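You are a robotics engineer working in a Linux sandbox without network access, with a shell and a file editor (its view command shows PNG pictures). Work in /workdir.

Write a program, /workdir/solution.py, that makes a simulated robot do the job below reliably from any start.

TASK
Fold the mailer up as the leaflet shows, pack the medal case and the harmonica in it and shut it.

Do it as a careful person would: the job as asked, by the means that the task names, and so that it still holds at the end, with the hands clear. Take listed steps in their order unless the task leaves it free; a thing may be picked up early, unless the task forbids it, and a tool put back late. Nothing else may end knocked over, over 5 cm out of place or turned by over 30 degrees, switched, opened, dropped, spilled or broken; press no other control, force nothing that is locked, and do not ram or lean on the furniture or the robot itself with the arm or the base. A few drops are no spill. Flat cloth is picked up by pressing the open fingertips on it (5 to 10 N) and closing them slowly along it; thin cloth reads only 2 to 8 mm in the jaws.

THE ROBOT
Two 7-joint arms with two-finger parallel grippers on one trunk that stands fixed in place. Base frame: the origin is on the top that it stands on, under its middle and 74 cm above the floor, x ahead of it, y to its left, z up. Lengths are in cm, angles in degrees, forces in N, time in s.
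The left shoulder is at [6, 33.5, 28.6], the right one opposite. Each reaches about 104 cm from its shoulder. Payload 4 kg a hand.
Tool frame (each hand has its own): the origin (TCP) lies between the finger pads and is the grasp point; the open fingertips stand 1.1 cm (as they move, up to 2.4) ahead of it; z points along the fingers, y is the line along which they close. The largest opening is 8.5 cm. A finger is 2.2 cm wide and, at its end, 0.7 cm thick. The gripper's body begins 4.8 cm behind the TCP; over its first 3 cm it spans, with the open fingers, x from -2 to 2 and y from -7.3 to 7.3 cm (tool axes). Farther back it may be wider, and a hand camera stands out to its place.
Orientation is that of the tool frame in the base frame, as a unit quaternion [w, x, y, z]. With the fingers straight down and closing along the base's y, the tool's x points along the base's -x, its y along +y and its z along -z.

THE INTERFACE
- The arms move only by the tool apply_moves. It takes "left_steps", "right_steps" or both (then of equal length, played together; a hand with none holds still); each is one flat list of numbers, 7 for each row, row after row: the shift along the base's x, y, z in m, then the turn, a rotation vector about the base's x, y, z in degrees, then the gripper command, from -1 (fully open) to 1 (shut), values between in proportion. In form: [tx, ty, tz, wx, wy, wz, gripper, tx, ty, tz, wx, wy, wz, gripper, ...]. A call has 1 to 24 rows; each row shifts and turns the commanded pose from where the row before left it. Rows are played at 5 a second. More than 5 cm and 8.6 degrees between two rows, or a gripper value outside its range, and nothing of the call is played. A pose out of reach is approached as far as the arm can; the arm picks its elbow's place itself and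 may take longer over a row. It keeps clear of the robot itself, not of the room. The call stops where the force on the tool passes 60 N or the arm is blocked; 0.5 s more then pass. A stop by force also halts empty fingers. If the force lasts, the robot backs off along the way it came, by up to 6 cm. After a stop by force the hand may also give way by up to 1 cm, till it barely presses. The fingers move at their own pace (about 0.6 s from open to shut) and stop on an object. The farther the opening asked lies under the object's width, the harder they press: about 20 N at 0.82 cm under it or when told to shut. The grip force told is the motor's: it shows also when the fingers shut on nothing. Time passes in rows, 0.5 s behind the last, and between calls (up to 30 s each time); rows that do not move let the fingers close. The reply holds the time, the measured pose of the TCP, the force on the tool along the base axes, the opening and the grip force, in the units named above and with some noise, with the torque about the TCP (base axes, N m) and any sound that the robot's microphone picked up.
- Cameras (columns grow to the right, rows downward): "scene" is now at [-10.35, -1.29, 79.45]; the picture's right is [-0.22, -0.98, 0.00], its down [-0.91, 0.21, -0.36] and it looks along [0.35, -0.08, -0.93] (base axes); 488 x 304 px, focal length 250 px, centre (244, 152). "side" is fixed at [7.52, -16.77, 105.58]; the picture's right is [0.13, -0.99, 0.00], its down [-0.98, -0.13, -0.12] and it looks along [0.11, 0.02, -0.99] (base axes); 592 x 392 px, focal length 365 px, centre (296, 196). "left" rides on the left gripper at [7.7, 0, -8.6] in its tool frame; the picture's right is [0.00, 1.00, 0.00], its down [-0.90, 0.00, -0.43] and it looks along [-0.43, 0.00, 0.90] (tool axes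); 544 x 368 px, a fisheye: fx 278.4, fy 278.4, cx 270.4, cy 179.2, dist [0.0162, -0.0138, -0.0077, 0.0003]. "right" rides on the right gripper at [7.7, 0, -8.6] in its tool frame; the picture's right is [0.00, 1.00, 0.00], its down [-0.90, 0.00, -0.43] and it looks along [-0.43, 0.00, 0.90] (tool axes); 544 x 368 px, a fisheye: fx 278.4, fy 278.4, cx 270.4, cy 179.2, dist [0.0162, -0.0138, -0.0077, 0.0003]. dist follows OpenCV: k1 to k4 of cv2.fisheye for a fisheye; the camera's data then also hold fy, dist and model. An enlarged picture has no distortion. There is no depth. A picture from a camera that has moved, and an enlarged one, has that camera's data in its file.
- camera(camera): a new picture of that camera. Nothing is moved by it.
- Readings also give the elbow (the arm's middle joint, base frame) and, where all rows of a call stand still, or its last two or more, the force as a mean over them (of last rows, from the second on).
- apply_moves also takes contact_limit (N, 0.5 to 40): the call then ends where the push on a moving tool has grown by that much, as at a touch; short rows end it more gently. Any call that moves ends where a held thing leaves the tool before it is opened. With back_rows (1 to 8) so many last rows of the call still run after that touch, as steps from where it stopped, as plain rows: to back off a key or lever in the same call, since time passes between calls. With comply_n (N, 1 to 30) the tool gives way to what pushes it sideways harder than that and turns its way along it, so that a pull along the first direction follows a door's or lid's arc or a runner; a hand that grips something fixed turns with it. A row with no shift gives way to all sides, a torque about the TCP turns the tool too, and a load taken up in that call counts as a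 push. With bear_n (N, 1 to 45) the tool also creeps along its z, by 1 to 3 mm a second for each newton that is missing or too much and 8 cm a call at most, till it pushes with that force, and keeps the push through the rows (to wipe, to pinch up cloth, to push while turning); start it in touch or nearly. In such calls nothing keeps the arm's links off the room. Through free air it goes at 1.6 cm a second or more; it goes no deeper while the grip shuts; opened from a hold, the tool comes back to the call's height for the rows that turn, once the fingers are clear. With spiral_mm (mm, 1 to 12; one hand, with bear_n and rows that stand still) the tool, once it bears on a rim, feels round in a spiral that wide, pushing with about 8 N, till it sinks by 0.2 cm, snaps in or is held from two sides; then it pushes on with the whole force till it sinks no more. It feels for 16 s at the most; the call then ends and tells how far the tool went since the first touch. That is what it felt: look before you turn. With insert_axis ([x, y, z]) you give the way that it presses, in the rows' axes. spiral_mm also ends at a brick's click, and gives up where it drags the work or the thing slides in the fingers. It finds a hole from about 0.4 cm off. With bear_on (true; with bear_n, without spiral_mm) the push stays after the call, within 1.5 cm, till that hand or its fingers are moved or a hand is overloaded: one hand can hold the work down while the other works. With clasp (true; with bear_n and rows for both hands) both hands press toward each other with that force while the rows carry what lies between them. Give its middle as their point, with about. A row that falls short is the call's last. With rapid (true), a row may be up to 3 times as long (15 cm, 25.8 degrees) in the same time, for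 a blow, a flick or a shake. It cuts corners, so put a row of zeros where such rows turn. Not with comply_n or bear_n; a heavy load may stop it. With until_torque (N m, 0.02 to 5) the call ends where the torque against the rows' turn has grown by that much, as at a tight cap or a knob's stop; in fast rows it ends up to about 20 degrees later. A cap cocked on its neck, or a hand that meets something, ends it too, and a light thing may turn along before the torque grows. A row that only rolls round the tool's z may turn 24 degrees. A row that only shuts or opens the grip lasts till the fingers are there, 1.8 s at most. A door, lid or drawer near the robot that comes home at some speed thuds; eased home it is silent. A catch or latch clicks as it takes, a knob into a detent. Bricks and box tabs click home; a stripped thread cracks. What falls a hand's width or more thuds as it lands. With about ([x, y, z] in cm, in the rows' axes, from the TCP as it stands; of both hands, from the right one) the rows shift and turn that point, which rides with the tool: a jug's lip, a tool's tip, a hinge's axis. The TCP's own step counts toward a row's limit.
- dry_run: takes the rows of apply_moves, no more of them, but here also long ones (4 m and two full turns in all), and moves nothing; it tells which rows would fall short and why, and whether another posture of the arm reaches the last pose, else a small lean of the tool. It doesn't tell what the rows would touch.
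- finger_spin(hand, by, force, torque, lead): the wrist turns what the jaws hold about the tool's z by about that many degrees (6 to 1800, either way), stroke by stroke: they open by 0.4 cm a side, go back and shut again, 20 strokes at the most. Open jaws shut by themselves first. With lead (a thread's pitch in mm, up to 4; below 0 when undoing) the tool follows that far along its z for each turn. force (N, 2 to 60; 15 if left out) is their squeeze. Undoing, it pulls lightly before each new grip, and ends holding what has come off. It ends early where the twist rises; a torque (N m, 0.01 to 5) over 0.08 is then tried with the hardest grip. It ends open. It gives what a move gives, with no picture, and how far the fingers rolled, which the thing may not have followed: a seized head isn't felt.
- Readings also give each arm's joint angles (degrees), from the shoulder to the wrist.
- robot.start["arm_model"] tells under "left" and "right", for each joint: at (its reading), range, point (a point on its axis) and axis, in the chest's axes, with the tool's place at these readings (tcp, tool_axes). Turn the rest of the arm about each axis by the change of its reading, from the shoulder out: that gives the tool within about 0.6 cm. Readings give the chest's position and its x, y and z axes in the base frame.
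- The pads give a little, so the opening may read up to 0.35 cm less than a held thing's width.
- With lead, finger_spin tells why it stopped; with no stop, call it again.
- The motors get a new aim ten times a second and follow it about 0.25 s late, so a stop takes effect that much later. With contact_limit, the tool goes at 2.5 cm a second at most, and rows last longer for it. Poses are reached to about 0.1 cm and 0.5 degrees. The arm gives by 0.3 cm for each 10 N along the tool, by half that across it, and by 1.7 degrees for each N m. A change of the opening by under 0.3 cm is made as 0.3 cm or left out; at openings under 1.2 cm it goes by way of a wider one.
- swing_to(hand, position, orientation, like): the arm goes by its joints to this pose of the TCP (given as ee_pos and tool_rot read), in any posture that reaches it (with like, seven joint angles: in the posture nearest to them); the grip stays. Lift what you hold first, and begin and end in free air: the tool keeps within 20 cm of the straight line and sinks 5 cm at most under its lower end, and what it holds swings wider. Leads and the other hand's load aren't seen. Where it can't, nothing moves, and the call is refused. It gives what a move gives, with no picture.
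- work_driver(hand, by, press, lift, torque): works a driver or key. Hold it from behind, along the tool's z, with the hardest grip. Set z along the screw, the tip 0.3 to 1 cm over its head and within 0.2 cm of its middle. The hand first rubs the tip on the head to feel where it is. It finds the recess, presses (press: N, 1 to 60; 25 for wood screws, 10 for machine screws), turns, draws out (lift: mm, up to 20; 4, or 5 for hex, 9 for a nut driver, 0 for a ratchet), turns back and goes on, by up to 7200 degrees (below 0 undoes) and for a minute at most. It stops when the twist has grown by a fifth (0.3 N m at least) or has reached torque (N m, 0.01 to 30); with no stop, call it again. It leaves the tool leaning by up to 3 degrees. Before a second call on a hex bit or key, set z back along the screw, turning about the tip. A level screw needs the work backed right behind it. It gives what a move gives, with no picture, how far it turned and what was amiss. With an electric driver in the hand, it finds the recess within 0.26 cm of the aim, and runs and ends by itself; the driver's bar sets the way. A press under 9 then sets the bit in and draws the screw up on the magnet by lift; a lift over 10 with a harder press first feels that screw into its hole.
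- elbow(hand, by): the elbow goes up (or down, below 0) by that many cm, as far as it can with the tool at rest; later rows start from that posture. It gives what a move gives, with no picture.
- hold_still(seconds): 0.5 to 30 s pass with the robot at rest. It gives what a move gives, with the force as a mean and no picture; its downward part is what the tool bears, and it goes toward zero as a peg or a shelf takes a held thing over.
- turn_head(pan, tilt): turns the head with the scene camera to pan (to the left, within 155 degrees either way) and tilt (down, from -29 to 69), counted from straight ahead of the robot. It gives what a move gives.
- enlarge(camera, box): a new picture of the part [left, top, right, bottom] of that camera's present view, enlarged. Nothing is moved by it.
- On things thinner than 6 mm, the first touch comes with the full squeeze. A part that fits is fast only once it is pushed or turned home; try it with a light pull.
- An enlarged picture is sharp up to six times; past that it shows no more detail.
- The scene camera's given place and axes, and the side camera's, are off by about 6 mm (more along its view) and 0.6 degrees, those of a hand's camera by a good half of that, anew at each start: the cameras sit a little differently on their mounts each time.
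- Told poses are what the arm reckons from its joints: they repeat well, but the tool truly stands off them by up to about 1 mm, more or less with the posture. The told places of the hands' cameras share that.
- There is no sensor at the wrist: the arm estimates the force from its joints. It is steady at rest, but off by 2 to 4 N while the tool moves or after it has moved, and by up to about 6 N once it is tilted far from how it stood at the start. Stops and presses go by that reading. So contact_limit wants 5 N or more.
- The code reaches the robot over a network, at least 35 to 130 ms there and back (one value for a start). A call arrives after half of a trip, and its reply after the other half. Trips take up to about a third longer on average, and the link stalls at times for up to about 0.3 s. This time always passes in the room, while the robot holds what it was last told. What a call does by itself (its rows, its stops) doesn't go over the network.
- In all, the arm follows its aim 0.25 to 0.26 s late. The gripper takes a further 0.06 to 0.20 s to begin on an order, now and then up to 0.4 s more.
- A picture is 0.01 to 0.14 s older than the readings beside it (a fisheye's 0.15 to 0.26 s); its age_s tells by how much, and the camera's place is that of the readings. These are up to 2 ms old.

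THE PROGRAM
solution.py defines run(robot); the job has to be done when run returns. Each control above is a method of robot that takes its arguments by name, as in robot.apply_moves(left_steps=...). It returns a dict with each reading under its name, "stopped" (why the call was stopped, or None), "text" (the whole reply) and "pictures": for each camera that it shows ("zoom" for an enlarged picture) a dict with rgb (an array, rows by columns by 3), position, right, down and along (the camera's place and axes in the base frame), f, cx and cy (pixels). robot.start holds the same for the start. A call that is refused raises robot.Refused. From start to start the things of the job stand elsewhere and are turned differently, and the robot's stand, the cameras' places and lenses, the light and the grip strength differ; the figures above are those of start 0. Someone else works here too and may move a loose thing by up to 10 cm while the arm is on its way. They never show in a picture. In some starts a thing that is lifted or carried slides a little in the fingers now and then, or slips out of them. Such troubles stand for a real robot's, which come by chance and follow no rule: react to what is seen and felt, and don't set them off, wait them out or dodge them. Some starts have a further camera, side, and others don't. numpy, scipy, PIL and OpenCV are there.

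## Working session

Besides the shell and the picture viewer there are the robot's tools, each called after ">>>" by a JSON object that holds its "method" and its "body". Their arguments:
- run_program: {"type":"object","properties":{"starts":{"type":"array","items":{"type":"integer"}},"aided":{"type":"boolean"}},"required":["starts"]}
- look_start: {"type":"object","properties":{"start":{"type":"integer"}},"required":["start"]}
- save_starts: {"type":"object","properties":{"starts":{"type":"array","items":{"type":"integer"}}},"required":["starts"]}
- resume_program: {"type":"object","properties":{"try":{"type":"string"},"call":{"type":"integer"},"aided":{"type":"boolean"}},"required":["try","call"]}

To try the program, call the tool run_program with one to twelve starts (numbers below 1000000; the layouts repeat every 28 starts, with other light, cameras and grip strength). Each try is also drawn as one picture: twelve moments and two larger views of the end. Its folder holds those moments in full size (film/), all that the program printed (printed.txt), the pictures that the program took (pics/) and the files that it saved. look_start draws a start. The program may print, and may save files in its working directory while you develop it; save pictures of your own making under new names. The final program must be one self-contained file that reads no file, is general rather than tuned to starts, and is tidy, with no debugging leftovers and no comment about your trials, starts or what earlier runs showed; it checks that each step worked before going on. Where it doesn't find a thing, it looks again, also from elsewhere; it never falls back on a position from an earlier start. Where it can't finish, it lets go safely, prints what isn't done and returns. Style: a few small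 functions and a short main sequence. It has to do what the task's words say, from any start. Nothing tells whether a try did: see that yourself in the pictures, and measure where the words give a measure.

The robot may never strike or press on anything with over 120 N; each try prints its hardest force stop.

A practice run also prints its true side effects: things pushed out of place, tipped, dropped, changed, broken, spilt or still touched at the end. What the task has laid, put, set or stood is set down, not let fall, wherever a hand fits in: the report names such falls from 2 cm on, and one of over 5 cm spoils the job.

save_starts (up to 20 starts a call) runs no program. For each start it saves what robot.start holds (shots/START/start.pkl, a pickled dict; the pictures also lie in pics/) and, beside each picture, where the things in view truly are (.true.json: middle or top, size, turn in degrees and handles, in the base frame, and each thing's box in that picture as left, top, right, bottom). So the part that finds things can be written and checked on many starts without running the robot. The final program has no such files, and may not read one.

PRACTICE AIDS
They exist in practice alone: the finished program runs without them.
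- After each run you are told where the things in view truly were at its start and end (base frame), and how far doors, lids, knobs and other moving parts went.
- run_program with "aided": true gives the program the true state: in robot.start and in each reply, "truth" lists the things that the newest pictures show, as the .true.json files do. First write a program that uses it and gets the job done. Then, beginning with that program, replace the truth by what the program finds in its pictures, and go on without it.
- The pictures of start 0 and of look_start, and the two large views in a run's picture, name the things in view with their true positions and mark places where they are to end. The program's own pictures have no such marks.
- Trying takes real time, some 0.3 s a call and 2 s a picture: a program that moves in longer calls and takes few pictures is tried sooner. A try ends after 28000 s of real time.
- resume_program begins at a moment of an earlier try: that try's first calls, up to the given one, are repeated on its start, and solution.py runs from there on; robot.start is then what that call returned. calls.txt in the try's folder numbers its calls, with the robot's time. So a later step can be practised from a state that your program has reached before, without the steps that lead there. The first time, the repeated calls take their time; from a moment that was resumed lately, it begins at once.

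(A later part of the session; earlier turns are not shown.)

```bash
cd /workdir && ls && cat dev/core.py dev/h.py
```

```text
dev
pics
runs
shots
solution.py
start0
v
import numpy as np
from scipy.spatial.transform import Rotation

SIDE = {"left": 1, "right": -1}
OTHER = {"left": "right", "right": "left"}
UP = np.array([0.0, 0.0, 1.0])
OPEN = 8.5


class Trouble(Exception):
    pass


def vec(*a):
    return np.array(a, float)


def spin(deg):
    return Rotation.from_euler("z", deg, degrees=True).as_matrix()


def wrap(deg):
    return (deg + 180) % 360 - 180


def azimuth(way):
    return np.degrees(np.arctan2(way[1], way[0]))


def aim(camera, lean_x=0.0, lean_y=0.0):
    """Fingers down, the camera toward that azimuth, the wrist leaning toward x and y."""
    lean = Rotation.from_rotvec([-lean_y, lean_x, 0], degrees=True).as_matrix()
    return lean @ spin(camera) @ np.diag([1.0, -1.0, -1.0])


def tips_ahead(gap):
    return 2.4 - 5.715 * (1 - np.sqrt(1 - ((max(gap, 0) / 2 - 0.62) / 5.715) ** 2))


def shoulder(hand):
    return vec(6, 33.5 * SIDE[hand], 28.6)


def stretch(hand, tip, rot):
    return np.linalg.norm(tip - 33.0 * rot[:, 2] - shoulder(hand))


def easy(hand, tip, rot):
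    """Whether the elbow need neither fold too tightly nor pass over the shoulder."""
    return stretch(hand, tip, rot) > 26.5 and stretch(hand, tip - 42 * UP, rot) > 37


def unfolded(hand, pose, yaw=0.0, least=0):
    """The pose, tipped toward that azimuth just so far that the arm takes it easily."""
    tip, rot, gap = pose
    axis = np.cross(spin(yaw)[:, 0], rot[:, 2])
    for deg in range(least, 40):
        tipped = Rotation.from_rotvec(deg * axis / np.linalg.norm(axis), degrees=True).as_matrix() @ rot
        if easy(hand, tip, tipped):
            break
    return tip + UP * 1.1 * abs(tipped[2, 0]), tipped, gap


def between(a, b, share):
    turn = Rotation.from_matrix(b[1] @ a[1].T).as_rotvec()
    return a[0] + share * (b[0] - a[0]), Rotation.from_rotvec(share * turn).as_matrix() @ a[1], a[2] + share * (b[2] - a[2])


class Frame:
    """A place on the table; side -1 mirrors it, so that one path serves both hands."""

    def __init__(self, x, y, yaw, side=1):
        self.x, self.y, self.yaw, self.side = x, y, yaw, side

    def of(self, hand):
        return Frame(self.x, self.y, self.yaw, SIDE[hand])

    def at(self, u, v, z=0.0):
        return vec(self.x, self.y, 0) + spin(self.yaw) @ vec(u, v * self.side, z)

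    def beyond(self, u, v, turn=0.0):
        return Frame(*self.at(u, v)[:2], wrap(self.yaw + turn * self.side), self.side)

    def pose(self, u, v, z, camera, lean_u=0.0, lean_v=0.0, gap=0.0):
        return self.at(u, v, z), spin(self.yaw) @ aim(camera * self.side, lean_u, lean_v * self.side), gap


class Arms:
    """Moves the hands along lists of poses: (middle of the fingertips, orientation, opening)."""

    def __init__(self, robot):
        self.robot, self.now = robot, robot.start
        self.gap = {h: robot.start[h + "_finger_gap"] for h in SIDE}
        self.sent = {}
        self.heard = ""

    def call(self, name, **args):
        reply = getattr(self.robot, name)(**args)
        if "left_ee_pos" in reply:
            self.now = reply
        self.heard += reply["text"]
        return reply

    def tcp(self, hand):
        w, x, y, z = self.now[hand + "_tool_rot"]
        return vec(*self.now[hand + "_ee_pos"]), Rotation.from_quat([x, y, z, w]).as_matrix()

    def pose(self, hand, shift=(0, 0, 0), gap=None):
        place, rot = self.tcp(hand)
        gap = self.gap[hand] if gap is None else gap
        return place + tips_ahead(gap) * rot[:, 2] + shift, rot, gap

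    def rows(self, paths, step, turn, go_on):
        last = {h: self.sent[h] if go_on and h in self.sent else self.tcp(h) for h in paths}
        gaps, rows = dict(self.gap), {h: [] for h in paths}
        for poses in zip(*paths.values()):
            legs = {}
            for hand, (tip, rot, gap) in zip(paths, poses):
                place = tip - tips_ahead(gap) * rot[:, 2]
                legs[hand] = (place - last[hand][0], Rotation.from_matrix(rot @ last[hand][1].T).as_rotvec(degrees=True), gap)
                last[hand] = place, rot
            n = int(max(max(np.linalg.norm(d) / step, np.linalg.norm(w) / turn) for d, w, _ in legs.values())) + 1
            for hand, (d, w, gap) in legs.items():
                grips = np.clip(1 - 2 * np.linspace(gaps[hand], gap, n + 1)[1:] / OPEN, -1, 1)
                rows[hand] += [[*d / n / 100, *w / n, g] for g in grips]
                gaps[hand] = gap
        return rows, last

    def move(self, paths, step=3.5, turn=8.0, go_on=False, **options):
        """True if the whole way was gone."""
        rows, last = self.rows(paths, step, turn, go_on)
        self.sent = {}
        for first in range(0, len(next(iter(rows.values()))), 24):
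            part = {h: r[first:first + 24] for h, r in rows.items()}
            reply = self.call("apply_moves", **{h + "_steps": np.ravel(r).tolist() for h, r in part.items()}, **options)
            self.gap.update({h: OPEN * (1 - r[-1][6]) / 2 for h, r in part.items()})
            if reply["stopped"] or "out of reach" in reply["text"]:
                return False
        if "bear_n" not in options:
            self.sent = last
        return True

    def go(self, hand, *poses, **options):
        return self.move({hand: poses}, **options)

    def insist(self, hand, *poses, **options):
        """Go on where card that slides between the pads is taken for a lost thing."""
        for _ in range(5):
            done = self.go(hand, *poses, go_on=True, **options)
            if "left the tool" not in str(self.now["stopped"]):
                break
        return done

    def wait(self, seconds):
        self.call("hold_still", seconds=seconds)

    def press(self, hand, force):
        self.go(hand, *[self.pose(hand)] * 6, bear_n=force, bear_on=True)

    def camera_azimuth(self, hand, rot):
        """Counted from the middle of the wrist's range, so that no roll passes the joint's end."""
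        return wrap(np.degrees(np.arctan2(rot[1, 0] + rot[0, 1], rot[0, 0] - rot[1, 1])) + 65 * SIDE[hand])

    def glide(self, hand, *corners, exact=True):
        """Through free air, in short legs, each tipped away from the shoulder where it must be."""
        way = []
        for p, q in zip((self.pose(hand), *corners), corners):
            count = int(max(np.linalg.norm(q[0] - p[0]) / 4, np.degrees(Rotation.from_matrix(q[1] @ p[1].T).magnitude()) / 7.5)) + 1
            way += [between(p, q, (i + 1) / count) for i in range(count)]
        away = [azimuth(p[0] - shoulder(hand)) for p in way]
        way = [p if easy(hand, *p[:2]) else unfolded(hand, p, a) for p, a in zip(way, away)]
        return self.go(hand, *way[:-1], corners[-1] if exact else way[-1], step=4.8, turn=8.5)

    def reach(self, hand, pose, height):
        """Up to that height, across, and down to the pose."""
        first, last = ((np.append(p[0][:2], max(height, p[0][2])), p[1], p[2]) for p in (self.pose(hand), pose))
        a, b = (self.camera_azimuth(hand, p[1]) for p in (first, last))
        middle = (first[0] + last[0]) / 2, aim((a + b) / 2 - 65 * SIDE[hand]), pose[2]
        self.glide(hand, first, middle, exact=False)
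        self.call("elbow", hand=hand, by=40)
        return self.glide(hand, last, pose)

    def lift(self, hand):
        self.go(hand, self.pose(hand, 1.5 * UP))

    def rest(self, hand, height=9):
        self.lift(hand)
        home = Frame(0, 0, 0).of(hand).pose(31, 38, 8, -90, gap=self.gap[hand])
        self.reach(hand, home, height)

    def hold(self, hand, pose, height, force=28):
        self.reach(hand, (pose[0] + 0.5 * UP, *pose[1:]), height)
        self.press(hand, force)

import pickle,sys
def short(n): return ''.join(w[0] if w not in ('lid','left') else {'lid':'D','left':'L'}[w] for w in n.split()[1:]).upper()
LOG=open('log.txt','w')
def log(*a):
    print(*[np.round(x,1) if isinstance(x,(np.ndarray,float)) else x for x in a],file=LOG); LOG.flush()
class Dev(Arms):
    quiet=False; strict=True; last=[]
    def __init__(s,robot):
        super().__init__(robot); s.T={}; s.n=0; s.rec=[]; s.take(robot.start)
    def take(s,r):
        s.seen={t['name']:t for t in r.get('truth') or []} or getattr(s,'seen',{})
        s.T.update(s.seen)
    def call(s,name,**k):
        s.n+=1; r=super().call(name,**k); s.take(r)
        if name in('apply_moves','swing_to','hold_still'):
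            extra=[l for l in r['text'].split('\n') if l.strip() and not l.startswith(('t:','left_','right_','chest','head pan','stops so far')) and 'joints allow' not in l]
            hs=[h for h in SIDE if h+'_steps' in k or k.get('hand')==h]
            s.last=hs or s.last
            if extra or not s.quiet: log(f"#{s.n} t={r['t']:.0f}",*[f"{h[0]}{np.round(s.pose(h,gap=r[h+'_finger_gap'])[0],1).tolist()} F{[round(x) for x in r[h+'_wrist_force']]} g{r[h+'_finger_gap']:.1f} j{','.join(str(round(x)) for x in r[h+'_joint angles'])} sw{s.swivel(h):.0f}" for h in hs],*[e.replace('out of reach, approached as far as the arm can','OOR').replace('the force on the tool changed by as much as was asked; the commanded pose now lies on the row','touch')[:120] for e in extra])
        return r
    def move(s,paths,**k):
        for h,ps in paths.items():
            m=min(stretch(h,p[0],p[1]) for p in ps)
            if m<25: log('  ! stretch',h,m)
        ok=super().move(paths,**k)
        if not ok and s.strict and 'held thing' not in str(s.now['stopped']) and 'contact_limit' not in k: s.snap('ABORT'); raise SystemExit
        return ok
    def snap(s,tag='',cam='side',zoom=None,w=80):
        if zoom is not None:
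            p=s.robot.start['pictures'].get(cam) or s.call('camera',camera=cam)['pictures'][cam]; d=np.array(zoom)-p['position']
            u,v=p['cx']+p['f']*d@p['right']/(d@p['along']),p['cy']+p['f']*d@p['down']/(d@p['along'])
            r=s.call('enlarge',camera=cam,box=[int(u-w),int(v-w*.66),int(u+w),int(v+w*.66)])
        else: r=s.call('camera',camera=cam)
        if cam=='side' and zoom is None:
            seen=dict(s.seen); s.call('camera',camera='scene'); s.seen.update(seen)
        m=s.T.get('mailer'); st={short(n):round(t['now']) for n,t in sorted(s.T.items()) if 'now' in t and n.startswith('mailer')}
        st['box']=m and (*m['centre'],wrap(m['yaw']+90),m['tilt']); old=getattr(s,'st',{}); s.st=st
        log(f'#{s.n} SNAP',tag,' '.join(f'{k}={v}' for k,v in st.items() if old.get(k,0)!=v),*[f"{h[0]}F{[round(x) for x in s.now[h+'_wrist_force']]} g{s.now[h+'_finger_gap']:.1f}" for h in s.last if s.quiet])
        s.rec.append(dict(n=s.n,tag=tag,T=dict(s.seen),pics=r.get('pictures'),now={k:v for k,v in s.now.items() if k not in('pictures','truth')}))
        pickle.dump(s.rec,open('rec.pkl','wb'))
        return r
    def swivel(s,h):
        p,R=s.tcp(h); e=p-30.95*R[:,2]-shoulder(h); e/=np.linalg.norm(e); up=UP-e*e[2]; up/=np.linalg.norm(up); d=vec(*s.now[h+'_elbow'])-shoulder(h)
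        return SIDE[h]*np.degrees(np.arctan2(d@np.cross(up,e),d@up))
    def box(s):
        m=s.T['mailer']; return Frame(*m['centre'][:2],wrap(m['yaw']+90))
```

```bash
cd /workdir && cat dev/steps.py dev/lid.py dev/t.py dev/mk dev/lg dev/mont
```

```text
HALF_U, HALF_V, WALL, CARD = 5.65, 9.33, 6.27, 0.3
LID, TUCK = 10.96, 5.66


def own_side(box, hand):
    """The box's frame with v toward the side of the table that this hand comes from."""
    return Frame(box.x, box.y, box.yaw, SIDE[hand] * (1 if abs(box.yaw) < 90 else -1))


def polar(r, deg):
    return r * np.cos(np.radians(deg)), r * np.sin(np.radians(deg))


def by_finger(pose, other_toward):
    """The pose that puts one finger's tip, not the middle, at the place; the other finger lies toward that point."""
    tip, rot, gap = pose
    return tip + np.sign(rot[:, 1] @ (other_toward - tip)) * gap / 2 * rot[:, 1], rot, gap


def handle_pose(box, gap=0.0, deg=90):
    out, up = polar(2.75, deg)
    return box.pose(-HALF_U - out, 5.5, up + 0.15, -90, deg - 90, gap=gap)


def lift_front_wall(arms, box, hand):
    """Raise the flat front wall with one pad and end pinching it."""
    f = own_side(box, hand)
    arms.hold(OTHER[hand], f.pose(2, -4.1, CARD, 0, gap=OPEN), 12, 38)

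    def edge(deg, bite, lag=0.0, lean=-6, gap=4):
        out, up = polar(WALL - bite, deg)
        return by_finger(f.pose(-HALF_U - out, 5.5, up - lag, -90, lean, gap=gap), f.at(0, 0))

    arms.reach(hand, edge(0, -0.8), 10)
    arms.go(hand, *[edge(a, 1.1) for a in (0, 0, 0, 0, 1, 2, 4, 6, *range(9, 40, 3))], step=0.6, go_on=True)
    arms.snap('45', cam=hand)
    arms.go(hand, edge(39, -0.8), edge(28, -0.8), edge(17, -0.8, 1.4), step=1, go_on=True)
    arms.snap('17', cam=hand)
    push = [edge(a, np.interp(a, (20, 60), (0.4, 0)), np.interp(a, (50, 88), (1.3, 3.37)), np.interp(a, (30, 70), (-6, 0)), np.interp(a, (50, 88), (4, 2)))
            for a in (17, 20, *range(23, 89, 5))]
    arms.go(hand, *push, handle_pose(f, 0.3), handle_pose(f), handle_pose(f), handle_pose(f), step=0.6, go_on=True)
    return f


def carry(arms, hand, frames):
    return arms.go(hand, *[handle_pose(f) for f in frames], step=1.5, turn=5, go_on=True)


def turn_frames(f, hand, x_end, yaw_end):
    start = f.at(-HALF_U, 0)
    total = (SIDE[hand] * (yaw_end - f.yaw)) % 360
    frames = []
    for done in np.linspace(0, total, 30):
        yaw = f.yaw + SIDE[hand] * done
        side_on = total - 90 + abs(yaw_end)
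        x = np.interp(done, (0, side_on, total), (start[0], 22, x_end - HALF_U))
        y = np.interp(done, (0, side_on), (start[1], 0))
        du, dv = polar(HALF_U, yaw)
        frames.append(Frame(x + du, y + dv, wrap(yaw), f.side))
    return frames


def crease_front_wall(arms, hand, f):
    """Fold the pinched front wall far past upright, so that it stays up when it springs back."""
    arms.go(hand, *[handle_pose(f, 0, a) for a in (105, 120, 135, 145)], step=1, turn=6, go_on=True)
    arms.wait(8)
    arms.go(hand, *[handle_pose(f, 0, a) for a in (135, 120, 105, 86)], step=1, turn=6, go_on=True)
    let_go_of_wall(arms, hand, f)


def let_go_of_wall(arms, hand, f):
    arms.go(hand, *[handle_pose(f, 3.5, 86)] * 3, raised(handle_pose(f, 3.5, 86), 6), go_on=True)


def raised(pose, by):
    return pose[0] + by * UP, *pose[1:]


def behind_lid(f, deg, r, lag=0.0, lean=0.0):
    out, up = polar(r, deg)
    return f.pose(HALF_U + out + 1.1, 0, up - lag, 0, lean)


def crease_back_wall(arms, hand, box):
    f = box.of(hand)
    arms.hold(OTHER[hand], f.pose(0, -19.5, CARD, -90, gap=6), 9, 30)
    arms.reach(hand, behind_lid(f, 0, 24.2, 1.8), 12)
    arms.go(hand, *[behind_lid(f, a, 22.5, 1.8) for a in range(0, 121, 4)], behind_lid(f, 122, 16), behind_lid(f, 122, 7.5),
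            behind_lid(f, 135, 6.6), behind_lid(f, 144, 6), step=1.6, go_on=True)
    arms.snap('over')
    arms.wait(8)
    arms.go(hand, behind_lid(f, 120, 7.5), behind_lid(f, 100, 8, 0, 20), behind_lid(f, 80, 10, 0, 35), behind_lid(f, 65, 14, 0, 30),
            behind_lid(f, 65, 28, 0, 10), step=2, go_on=True)


def hold_floor(arms, hand, box):
    arms.hold(hand, box.of(hand).pose(-2.3, 9.3, CARD, 180, 5, gap=OPEN), 25, 38)


EAR_WAY = [(-2.8, 16), (-2.8, 13.1), (-1.25, 13.1), (1, 12.9), (2.5, 11.5), (3.4, 9.6), (4, 7.7), (3.3, 6.0), (2.3, 5.4)]



def ear_pose(hand, box, end, inward, v, z=2.9):
    """A shut finger by the front (end -1) or back (end 1) ear; at the back the hand leans out, under the lid's wing."""
    f = box.of(hand)
    if end > 0:
        return unfolded(hand, f.pose(5.8 - inward, v, z, 180, 0, 58), box.yaw, int(np.interp(inward, (-2, 2), (-16, 0))))
    return unfolded(hand, f.pose(inward - 5.8, v + 0.6, z, 180), box.yaw, -3)


def fold_ear(arms, hand, box, end):
    """Fold the ear far in; then stroke its top edge inward, which sets its wall upright again."""
    way = [ear_pose(hand, box, end, *p) for p in EAR_WAY]
    arms.reach(hand, way[0], 13)
    arms.go(hand, *way[1:], step=1, go_on=True)
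    arms.snap('ear155')
    arms.wait(8)
    arms.go(hand, *way[:4:-1], *[ear_pose(hand, box, end, *p) for p in ((3.4, 12), (3.4, 12, 8.5), (2.1, 8, 8.5))], step=1.5, go_on=True)
    arms.snap('ear')
    low = 5.85 + 0.1 * end
    arms.go(hand, *[ear_pose(hand, box, end, d, 8, z) for d, z in [(2.1, low + 0.55)] * 2 + [(3.9, low)] * 2], step=0.5, go_on=True)
    arms.snap('dragged')
    arms.go(hand, ear_pose(hand, box, end, 3.9, 8, 8.5), ear_pose(hand, box, end, 2.2, 16, 8.5), go_on=True)
    arms.snap('off')


def edge_pose(crease, length, deg, lag=0.0, lean=6.0, gap=4.0):
    """The outer pad at the edge of a flap that stands at deg; the crease's frame points out along the flat flap."""
    out, up = polar(length, deg)
    return by_finger(crease.pose(out, 0, up - lag, 90, lean, gap=gap), crease.at(-20, 0))


def prise(arms, hand, crease, bite=1.1):
    """Drag a flat flap's edge up with the pad, let it spring back, and bend it farther with the pad's face."""
    arms.reach(hand, edge_pose(crease, WALL + 0.8, 0), 10)
    arms.go(hand, *[edge_pose(crease, WALL - bite, a) for a in (0, 0, 0, 0, 1, 2, 4, 6, *range(9, 52, 3))], step=0.6, go_on=True)
    arms.snap('p1')
    arms.go(hand, edge_pose(crease, WALL + 0.8, 51), edge_pose(crease, WALL + 0.8, 28), edge_pose(crease, WALL + 0.8, 8, 0.8), step=1, go_on=True)
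    arms.snap('p2')
    arms.go(hand, *[edge_pose(crease, WALL - 0.5, a, np.interp(a, (40, 65), (0.65, 1.6))) for a in (8, 8, 10, *range(15, 71, 5))], step=0.6, go_on=True)
    arms.snap('p3')
    arms.go(hand, *[edge_pose(crease, WALL + 0.8, a, 1.6) for a in (70, 50, 25)], step=1.5, go_on=True)
    arms.snap('p4')


def straddle(f, inner, inner_z, outer, outer_z):
    """The two pads' tips at these distances from the box's middle and these heights."""
    hand = "left" if f.side > 0 else "right"
    lean = np.degrees(np.arctan2(inner_z - outer_z, outer - inner))
    pose = f.pose(-0.3, (inner + outer) / 2, (inner_z + outer_z) / 2, 180, 0, lean, np.hypot(outer - inner, inner_z - outer_z))
    return unfolded(hand, pose, f.yaw, -9)


def scoop(f, v, z, lean):
    hand = "left" if f.side > 0 else "right"
    return unfolded(hand, f.pose(-0.3, v, z, 180, 0, lean), f.yaw, -9)


SCOOP_WAY = [(23.5, 0.7, 10), (22.4, 0.7, 10), (21.4, 1.6, 14), (20.3, 3.1, 18), (17.6, 5.7, 12)]
RAISE_WAY = [(13.9, 7.9, 14.5, 7.9), (10.3, 8.7, 13, 8.7), (7.3, 8.3, 11.5, 8.3), (6, 8.2, 8.55, 7.6)]
CRUSH_WAY = [(6, 7.8, 8.55, 7.15), (5.9, 7.2, 8.45, 6.6), (5.7, 6.6, 8.3, 6.25), (5.7, 6.6, 8.3, 6.25)]
STRADDLE_WAY = [(5.8, 6.75, 8.35, 7.15), (5.8, 6.7, 12.3, 7.3), (5.8, 6.7, 12.3, 5.85), (5.6, 6.6, 9.6, 5.9), (8.1, 6.7, 9.6, 6.3)]
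WIPE_WAY = [(8.1, 6.0, 9.6, 5.65), (8.1, 5.1, 9.6, 5.0), (8.1, 4.2, 9.6, 4.2), (7.8, 3, 9.6, 3), (7.3, 1.2, 9.6, 1.2)]


def roll_side(arms, hand, box):
    f = box.of(hand)
    prise(arms, hand, f.beyond(0.6, 16.03, 90))
    way = [scoop(f, *p) for p in SCOOP_WAY]
    arms.reach(hand, way[0], 5)
    arms.go(hand, *way[1:], *[straddle(f, *p) for p in RAISE_WAY], step=1.0, go_on=True)
    arms.snap('up')
    for part in (CRUSH_WAY, STRADDLE_WAY):
        arms.go(hand, *[straddle(f, *p) for p in part], step=0.5, go_on=True)
        arms.snap('part')
    for p in WIPE_WAY:
        arms.insist(hand, straddle(f, *p), step=0.5)
        arms.snap(str(p))
    for p in ((8.3, 1.2, 9.5, 1.2), (9, 1.2, 9, 1.2)):
        arms.insist(hand, *[straddle(f, *p)] * 4)
        arms.snap('pinched')
    arms.insist(hand, *[straddle(f, 7.5, 1.2, 10.5, 1.2)] * 3)
    arms.snap('open')


def side_grip(box, hand, gap=0.0, z=0.9):
    return box.of(hand).pose(-2.3, 9.0, z, 180, 5, gap=gap)


def on_lid(deg, along, ahead=0.0):
    """u and z of a point so far up the lid, which stands at deg, and so far in front of it."""
    (cos, sin) = polar(1, deg)
    return HALF_U + along * cos - ahead * sin, WALL + 0.15 + along * sin + ahead * cos


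def from_side(f, u, v, z, roll, gap):
    """The hand level, pointing at the box from its side; at a roll of 90 the camera is on top."""
    inward, (du, dz) = f.at(0, -1) - f.at(0, 0), polar(1, roll)
    camera = f.at(du, 0, dz) - f.at(0, 0)
    return f.at(u, v, z), np.column_stack([camera, np.cross(inward, camera), inward]), gap


def tuck_pose(f, lid, deg, v=5.8, gap=0.0):
    out, ahead = polar(3.5, deg)
    u, z = on_lid(lid, LID + out, ahead)
    return from_side(f, u, v, z, lid + deg, gap)


def fold_tuck(arms, hand, box, lid):
    f = box.of(hand)
    arms.reach(hand, tuck_pose(f, lid, 0, 17, 4), 12)
    arms.go(hand, tuck_pose(f, lid, 0, gap=4), *[tuck_pose(f, lid, 0)] * 4, go_on=True)
    arms.snap('tuck0')
    arms.go(hand, *[tuck_pose(f, lid, a) for a in range(5, 116, 5)], go_on=True)
    arms.snap('tuck115')
    arms.go(hand, *[tuck_pose(f, lid, a) for a in range(110, 59, -10)], *[tuck_pose(f, lid, 60, gap=3)] * 3, tuck_pose(f, lid, 60, 17, 3), go_on=True)
    arms.snap('tuck')


def wing_pose(f, lid, v, front, rear=-2.0):
    u, z = on_lid(lid, 5, (front + rear) / 2)
    return from_side(f, u, v, z, lid, front - rear)


WING_WAY = [(17, -2), (12, -2), (11.8, 0.8), (10.7, 2.9), (8.9, 3.7), (7, 3.6), (5.3, 2.5), (4.8, 1.2, -1.2)]


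def fold_wing(arms, hand, box, lid):
    f = box.of(hand)
    way = [wing_pose(f, lid, *p) for p in WING_WAY]
    for p in way[:3], way[3:5], way[5:6], way[6:]:
        arms.go(hand, *p, step=1, go_on=True)
        arms.snap('wing')
    arms.insist(hand, *[wing_pose(f, lid, 4.8, 0.25, 0.25)] * 4)
    arms.snap('hem')
    arms.wait(8)
    arms.insist(hand, wing_pose(f, lid, 4.8, 1.2, -1.2), step=1)
    arms.insist(hand, wing_pose(f, lid, 7, 3.6), step=1)
    arms.go(hand, wing_pose(f, lid, 17, 3.6), go_on=True)
    arms.snap('wing done')
def run(robot):
    s=Dev(robot); s.gap.update(left=3,right=0); s.quiet=True
    s.snap('0'); f=s.box().of('left'); H='left'
    def G(*ps):
        s.insist(H,*[straddle(f,a,z,b,z) for a,b,z in ps],step=.4); s.snap(str(ps[-1])+' %.0f'%s.now[H+'_gripper_force'])
    G((7.5,10.5,2.8),(8.2,9.8,2.8))
    g=.75
    G(*[(9-g/2,9+g/2,2.8)]*4)
    for z in (1.8,.7): G((9-g/2,9+g/2,z))
    G(*[(7.5,10.5,1)]*3)
    G((7.5,10.5,8))
    for z in (6.9,6.4,6.0): G((8.9,8.9,8),(8.9,8.9,z))
    G((8.9,8.9,8))
#!/bin/sh
cd /workdir/dev; f=""; for a in "$@"; do f="$f $a.py"; done; cat core.py h.py $f > /workdir/solution.py
#!/bin/sh
d=$(ls -d /workdir/runs/* | sort -V | tail -1); cat $d/log.txt
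#!/usr/bin/env python3
"""mont [-r run] [-w width] [-c cols] patterns...  -> v/a.png"""
import sys,glob,cv2,numpy as np,argparse,os
ap=argparse.ArgumentParser(); ap.add_argument('-r'); ap.add_argument('-w',type=int,default=600); ap.add_argument('-c',type=int,default=2); ap.add_argument('p',nargs='*')
a=ap.parse_args()
d=sorted(glob.glob('/workdir/runs/*'),key=lambda x:int(os.path.basename(x).split('_')[0]))[-1] if not a.r else glob.glob(f'/workdir/runs/{int(a.r):03d}_*')[0]
fs=[]
for p in a.p or ['']:
    if '/' in p: fs+=sorted(glob.glob(p))
    else: fs+=[f for f in sorted(glob.glob(f'{d}/pics/*{p}*.png')) if p or not os.path.basename(f).startswith('000')]
h=int(a.w*.66); ims=[]
for f in fs:
    im=cv2.resize(cv2.imread(f),(a.w,h),interpolation=cv2.INTER_CUBIC); cv2.putText(im,os.path.basename(f)[:-4],(4,14),0,.5,(0,255,255),1); ims.append(im)
while len(ims)%a.c: ims.append(np.zeros_like(ims[0]))
cv2.imwrite('/workdir/v/a.png',np.vstack([np.hstack(ims[i:i+a.c]) for i in range(0,len(ims),a.c)]))
print(d,len(fs))
```

```bash
cd /workdir; cat dev/geo.py dev/model.py dev/cam.py /tmp/g.py; ls runs | tail -5; ls runs/059*/ runs/059*/pics | head -60; tail -5 runs/059*/calls.txt
```

```text
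"""offline clearance checks"""
import numpy as np
exec(open('/workdir/dev/core.py').read()); exec(open('/workdir/dev/model.py').read())
def _box(x0,x1,y0,y1,z0,z1,d=.45):
    g=np.stack(np.meshgrid(*[np.linspace(a,b,max(2,int(abs(b-a)/d)+1)) for a,b in((x0,x1),(y0,y1),(z0,z1))],indexing='ij'),-1)
    m=np.ones(g.shape[:3],bool); m[1:-1,1:-1,1:-1]=False; return g[m]
def _cyl(r,z0,z1):
    a,z=np.meshgrid(np.linspace(0,6.283,40),np.arange(z0,z1,.6)); return np.stack([r*np.cos(a),r*np.sin(a),z],-1).reshape(-1,3)
_c={}
def hand(gap):
    gap=round(gap,1)
    if gap in _c: return _c[gap]
    t=tips_ahead(gap); h=gap/2; P={}
    fin=[_box(-1.1,1.1,h,h+.7,t-3.7,t,.35),_box(-1.1,1.1,h+.7,h+1.25,t-3.7,t-.9,.35)]
    link=[]
    for z in np.arange(t-3.7,-10,-.4):
        yo=np.interp(-z,[3.7-t,4.6-t,6.3,7.5,10],[h+1.6,h+3,6.3+1.1*gap/8.5,6.3+1.1*gap/8.5,3.75]); yi=np.interp(-z,[3.7-t,4.8],[h,min(h,1)]) if z>-4.8 else 0
        link.append(_box(-2,2,yi,yo,z,z+.01))
    m=lambda L:np.vstack(L+[p*[1,-1,1] for p in L])
    P=dict(finger=m(fin),link=m(link),base=np.vstack([_cyl(3.75,-15,-8),_cyl(4.6,-31,-15)]),block=_box(-5.6,-3,-2.2,2.2,-12,-8),cam=np.vstack([_box(3,9.7,-2.2,2.2,-12,-8.3),_box(3,7.3,-4.6,4.6,-17.8,-15)]))
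    _c[gap]={k:v-[0,0,t] for k,v in P.items()}; return _c[gap]
def pts(pose): return {k:pose[0]+v@pose[1].T for k,v in hand(pose[2]).items()}
def dist(P,poly):
    n=np.cross(poly[1]-poly[0],poly[2]-poly[1]); n/=np.linalg.norm(n); h=(P-poly[0])@n
    inside=np.ones(len(P),bool); best=np.full(len(P),1e9)
    for a,b in zip(poly,np.roll(poly,-1,0)):
        e=b-a; inside&=(P-a)@np.cross(n,e)>=0; t=np.clip((P-a)@e/(e@e),0,1); best=np.minimum(best,np.linalg.norm(P-a-t[:,None]*e,axis=1))
    return np.where(inside,abs(h),best).min()-.15
def near(pose,C,lim=.7,skip=()):
    out=[]
    for k,P in pts(pose).items():
        if P[:,2].min()<lim-.5 and k!='finger': out.append(f'{k}/table {P[:,2].min():.1f}')
        d=np.hypot(P[:,0],P[:,1]).min()-5.5
        if d<lim+.5: out.append(f'{k}/POST {d:.1f}')
        for n,poly in C.items():
            if (k,n) in skip or n in skip: continue
            d=dist(P,poly)
            if d<lim: out.append(f'{k}/{n} {d:.1f}')
    return out
def hands(a,b):
    from scipy.spatial import cKDTree
    A=np.vstack(list(pts(a).values())); B=np.vstack(list(pts(b).values())); return cKDTree(A).query(B)[0].min()
def j6(h,pose):
    """rough range of joint 6 over elbow swivel, and j4"""
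    w=pose[0]-33.3*pose[1][:,2]; s=shoulder(h); d=np.linalg.norm(w-s); a,b=42.08,31.43
    if d>a+b: return 'far'
    e=(w-s)/d; x=(a*a-b*b+d*d)/(2*d); r=np.sqrt(max(a*a-x*x,0)); up=UP-e*e[2]; up/=np.linalg.norm(up)
    f=(w-(s+x*e+r*up))/b; return round(d),round(np.degrees(np.arccos(f@pose[1][:,2])))


def mirrored(half):
    return [*half, *[(u, -v) for u, v in half[::-1]]]


def blank():
    """Each panel's parent, crease (a point on it and the way that the panel lies from it) and outline, all laid flat."""
    panels = {
        "floor": (None, (0, 0), (1, 0), mirrored([(-5.65, 9.33), (5.65, 9.33)])),
        "front": ("floor", (-5.65, 0), (-1, 0), mirrored([(-11.92, 9), (-5.65, 9)])),
        "back": ("floor", (5.65, 0), (1, 0), mirrored([(5.65, 9), (11.93, 9)])),
        "lid": ("back", (11.93, 0), (1, 0), mirrored([(11.93, 8.3), (22.89, 8.3)])),
        "tuck": ("lid", (22.89, 0), (1, 0), mirrored([(22.89, 7.7), (26.8, 7.5), (27.95, 6.95), (28.5, 5.7)])),
    }
    ear = [(6, 9), (6, 14.1), (10.2, 14.1), (11.6, 11.7), (11.6, 9)]
    sides = {
        "front ear": ("front", 9, [(-u, v) for u, v in ear]),
        "back ear": ("back", 9, ear),
        "outer": ("floor", 9.33, [(-5.65, 9.33), (-5.65, 15.63), (5.65, 15.63), (5.65, 9.33)]),
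        "top": ("outer", 15.63, [(-5.5, 15.63), (-5.5, 16.31), (5.5, 16.31), (5.5, 15.63)]),
        "inner": ("top", 16.31, [(-5.35, 16.31), (-4.95, 22.3), (4.95, 22.3), (5.35, 16.31)]),
        "wing": ("lid", 8.2, [(12, 8.2), (12.7, 10.1), (14.2, 11.8), (16.8, 13.45), (20.2, 13.45), (22.1, 8.2)]),
    }
    for side, sign in SIDE.items():
        for name, (parent, crease, outline) in sides.items():
            parent = parent if parent in panels else f"{side} {parent}"
            panels[f"{side} {name}"] = parent, (0, sign * crease), (0, sign), [(u, sign * v) for u, v in outline]
    return panels


PANELS = blank()


def folded(box, angles):
    """The corners of every panel in the base frame, with the creases at these angles."""
    placed, corners = {None: (spin(box.yaw), box.at(0, 0, 0.15))}, {}
    for name, (parent, point, way, outline) in PANELS.items():
        turn = Rotation.from_rotvec(angles.get(name, 0) * vec(way[1], -way[0], 0), degrees=True).as_matrix()
        rot, place = placed[parent]
        placed[name] = rot @ turn, place + rot @ (vec(*point, 0) - turn @ vec(*point, 0))
        corners[name] = np.array(outline) @ placed[name][0][:, :2].T + placed[name][1]
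    return corners
import numpy as np,cv2
def project(p,X):
    d=np.asarray(X,float)-p['position']; x,y,z=d@np.array(p['right']),d@np.array(p['down']),d@np.array(p['along'])
    if p.get('model')=='fisheye' or p.get('dist') is not None and len(p['dist'])==4:
        r=np.hypot(x,y)+1e-9; t=np.arctan2(r,z); k=p['dist']; td=t*(1+k[0]*t**2+k[1]*t**4+k[2]*t**6+k[3]*t**8)
        return np.stack([p['cx']+p['f']*td*x/r,p['cy']+p.get('fy',p['f'])*td*y/r],-1)
    return np.stack([p['cx']+p['f']*x/z,p['cy']+p['f']*y/z],-1)
def rect(p,x,y,yaw,S=14,u=(-15,31),v=(-25,25),z=.3):
    V,U=np.meshgrid(np.arange(v[1],v[0],-1/S),np.arange(u[1],u[0],-1/S)); c,s=np.cos(np.radians(yaw)),np.sin(np.radians(yaw))
    q=project(p,np.dstack([x+c*U-s*V,y+s*U+c*V,0*U+z])).astype('f')
    return cv2.remap(np.ascontiguousarray(p['rgb'][:,:,::-1]),q[...,0],q[...,1],cv2.INTER_CUBIC)
import sys
exec(open('/workdir/dev/geo.py').read()); exec(open('/workdir/dev/steps.py').read()); exec(open('/workdir/dev/lid.py').read())
b=Frame(21.4,-2.8,-15); f=b.of('left')
A={'front':90,'back':91,'lid':8}
for s_ in SIDE: A.update({f'{s_} {k}':90 for k in('front ear','back ear','outer','top','inner')})
hold=side_grip(b,'right',.9)
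for T in (0,60,90,115):
    p=tuck_pose(f,99,T); print(T,j6('left',p),easy('left',*p[:2]),near(p,folded(b,{**A,'tuck':T}),skip=[('finger','tuck')]),round(hands(p,hold),1), near(hold,folded(b,{**A,'tuck':T}),skip=['right inner','right outer','right top','right front ear','right back ear']))
for w,W in zip(WING_WAY,(0,0,25,55,85,110,140,165)):
    p=wing_pose(f,99,*w); print(w,j6('left',p),easy('left',*p[:2]),near(p,folded(b,{**A,'tuck':58,'left wing':W}),skip=[('finger','left wing')]),round(hands(p,hold),1))
055_start19
056_start19
057_start19
058_start19
059_start19
runs/059_start19/:
calls.txt
film
film.png
log.txt
pics
printed.txt
rec.pkl
solution.py

runs/059_start19/pics:
355_scene.json
355_scene.png
356_side.json
356_side.png
357_scene.json
357_scene.png
359_side.json
359_side.png
360_scene.json
360_scene.png
362_side.json
362_side.png
363_scene.json
363_scene.png
365_side.json
365_side.png
366_scene.json
366_scene.png
368_side.json
368_side.png
369_scene.json
369_scene.png
371_side.json
371_side.png
372_scene.json
372_scene.png
374_side.json
374_side.png
375_scene.json
375_scene.png
377_side.json
377_side.png
378_scene.json
378_scene.png
380_side.json
380_side.png
381_scene.json
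381_scene.png
383_side.json
383_side.png
384_scene.json
384_scene.png
386_side.json
386_side.png
387_scene.json
387_scene.png
340 420.8 s camera
341 420.8 s camera
342 422.6 s apply_moves
343 422.7 s camera
344 422.7 s camera
```

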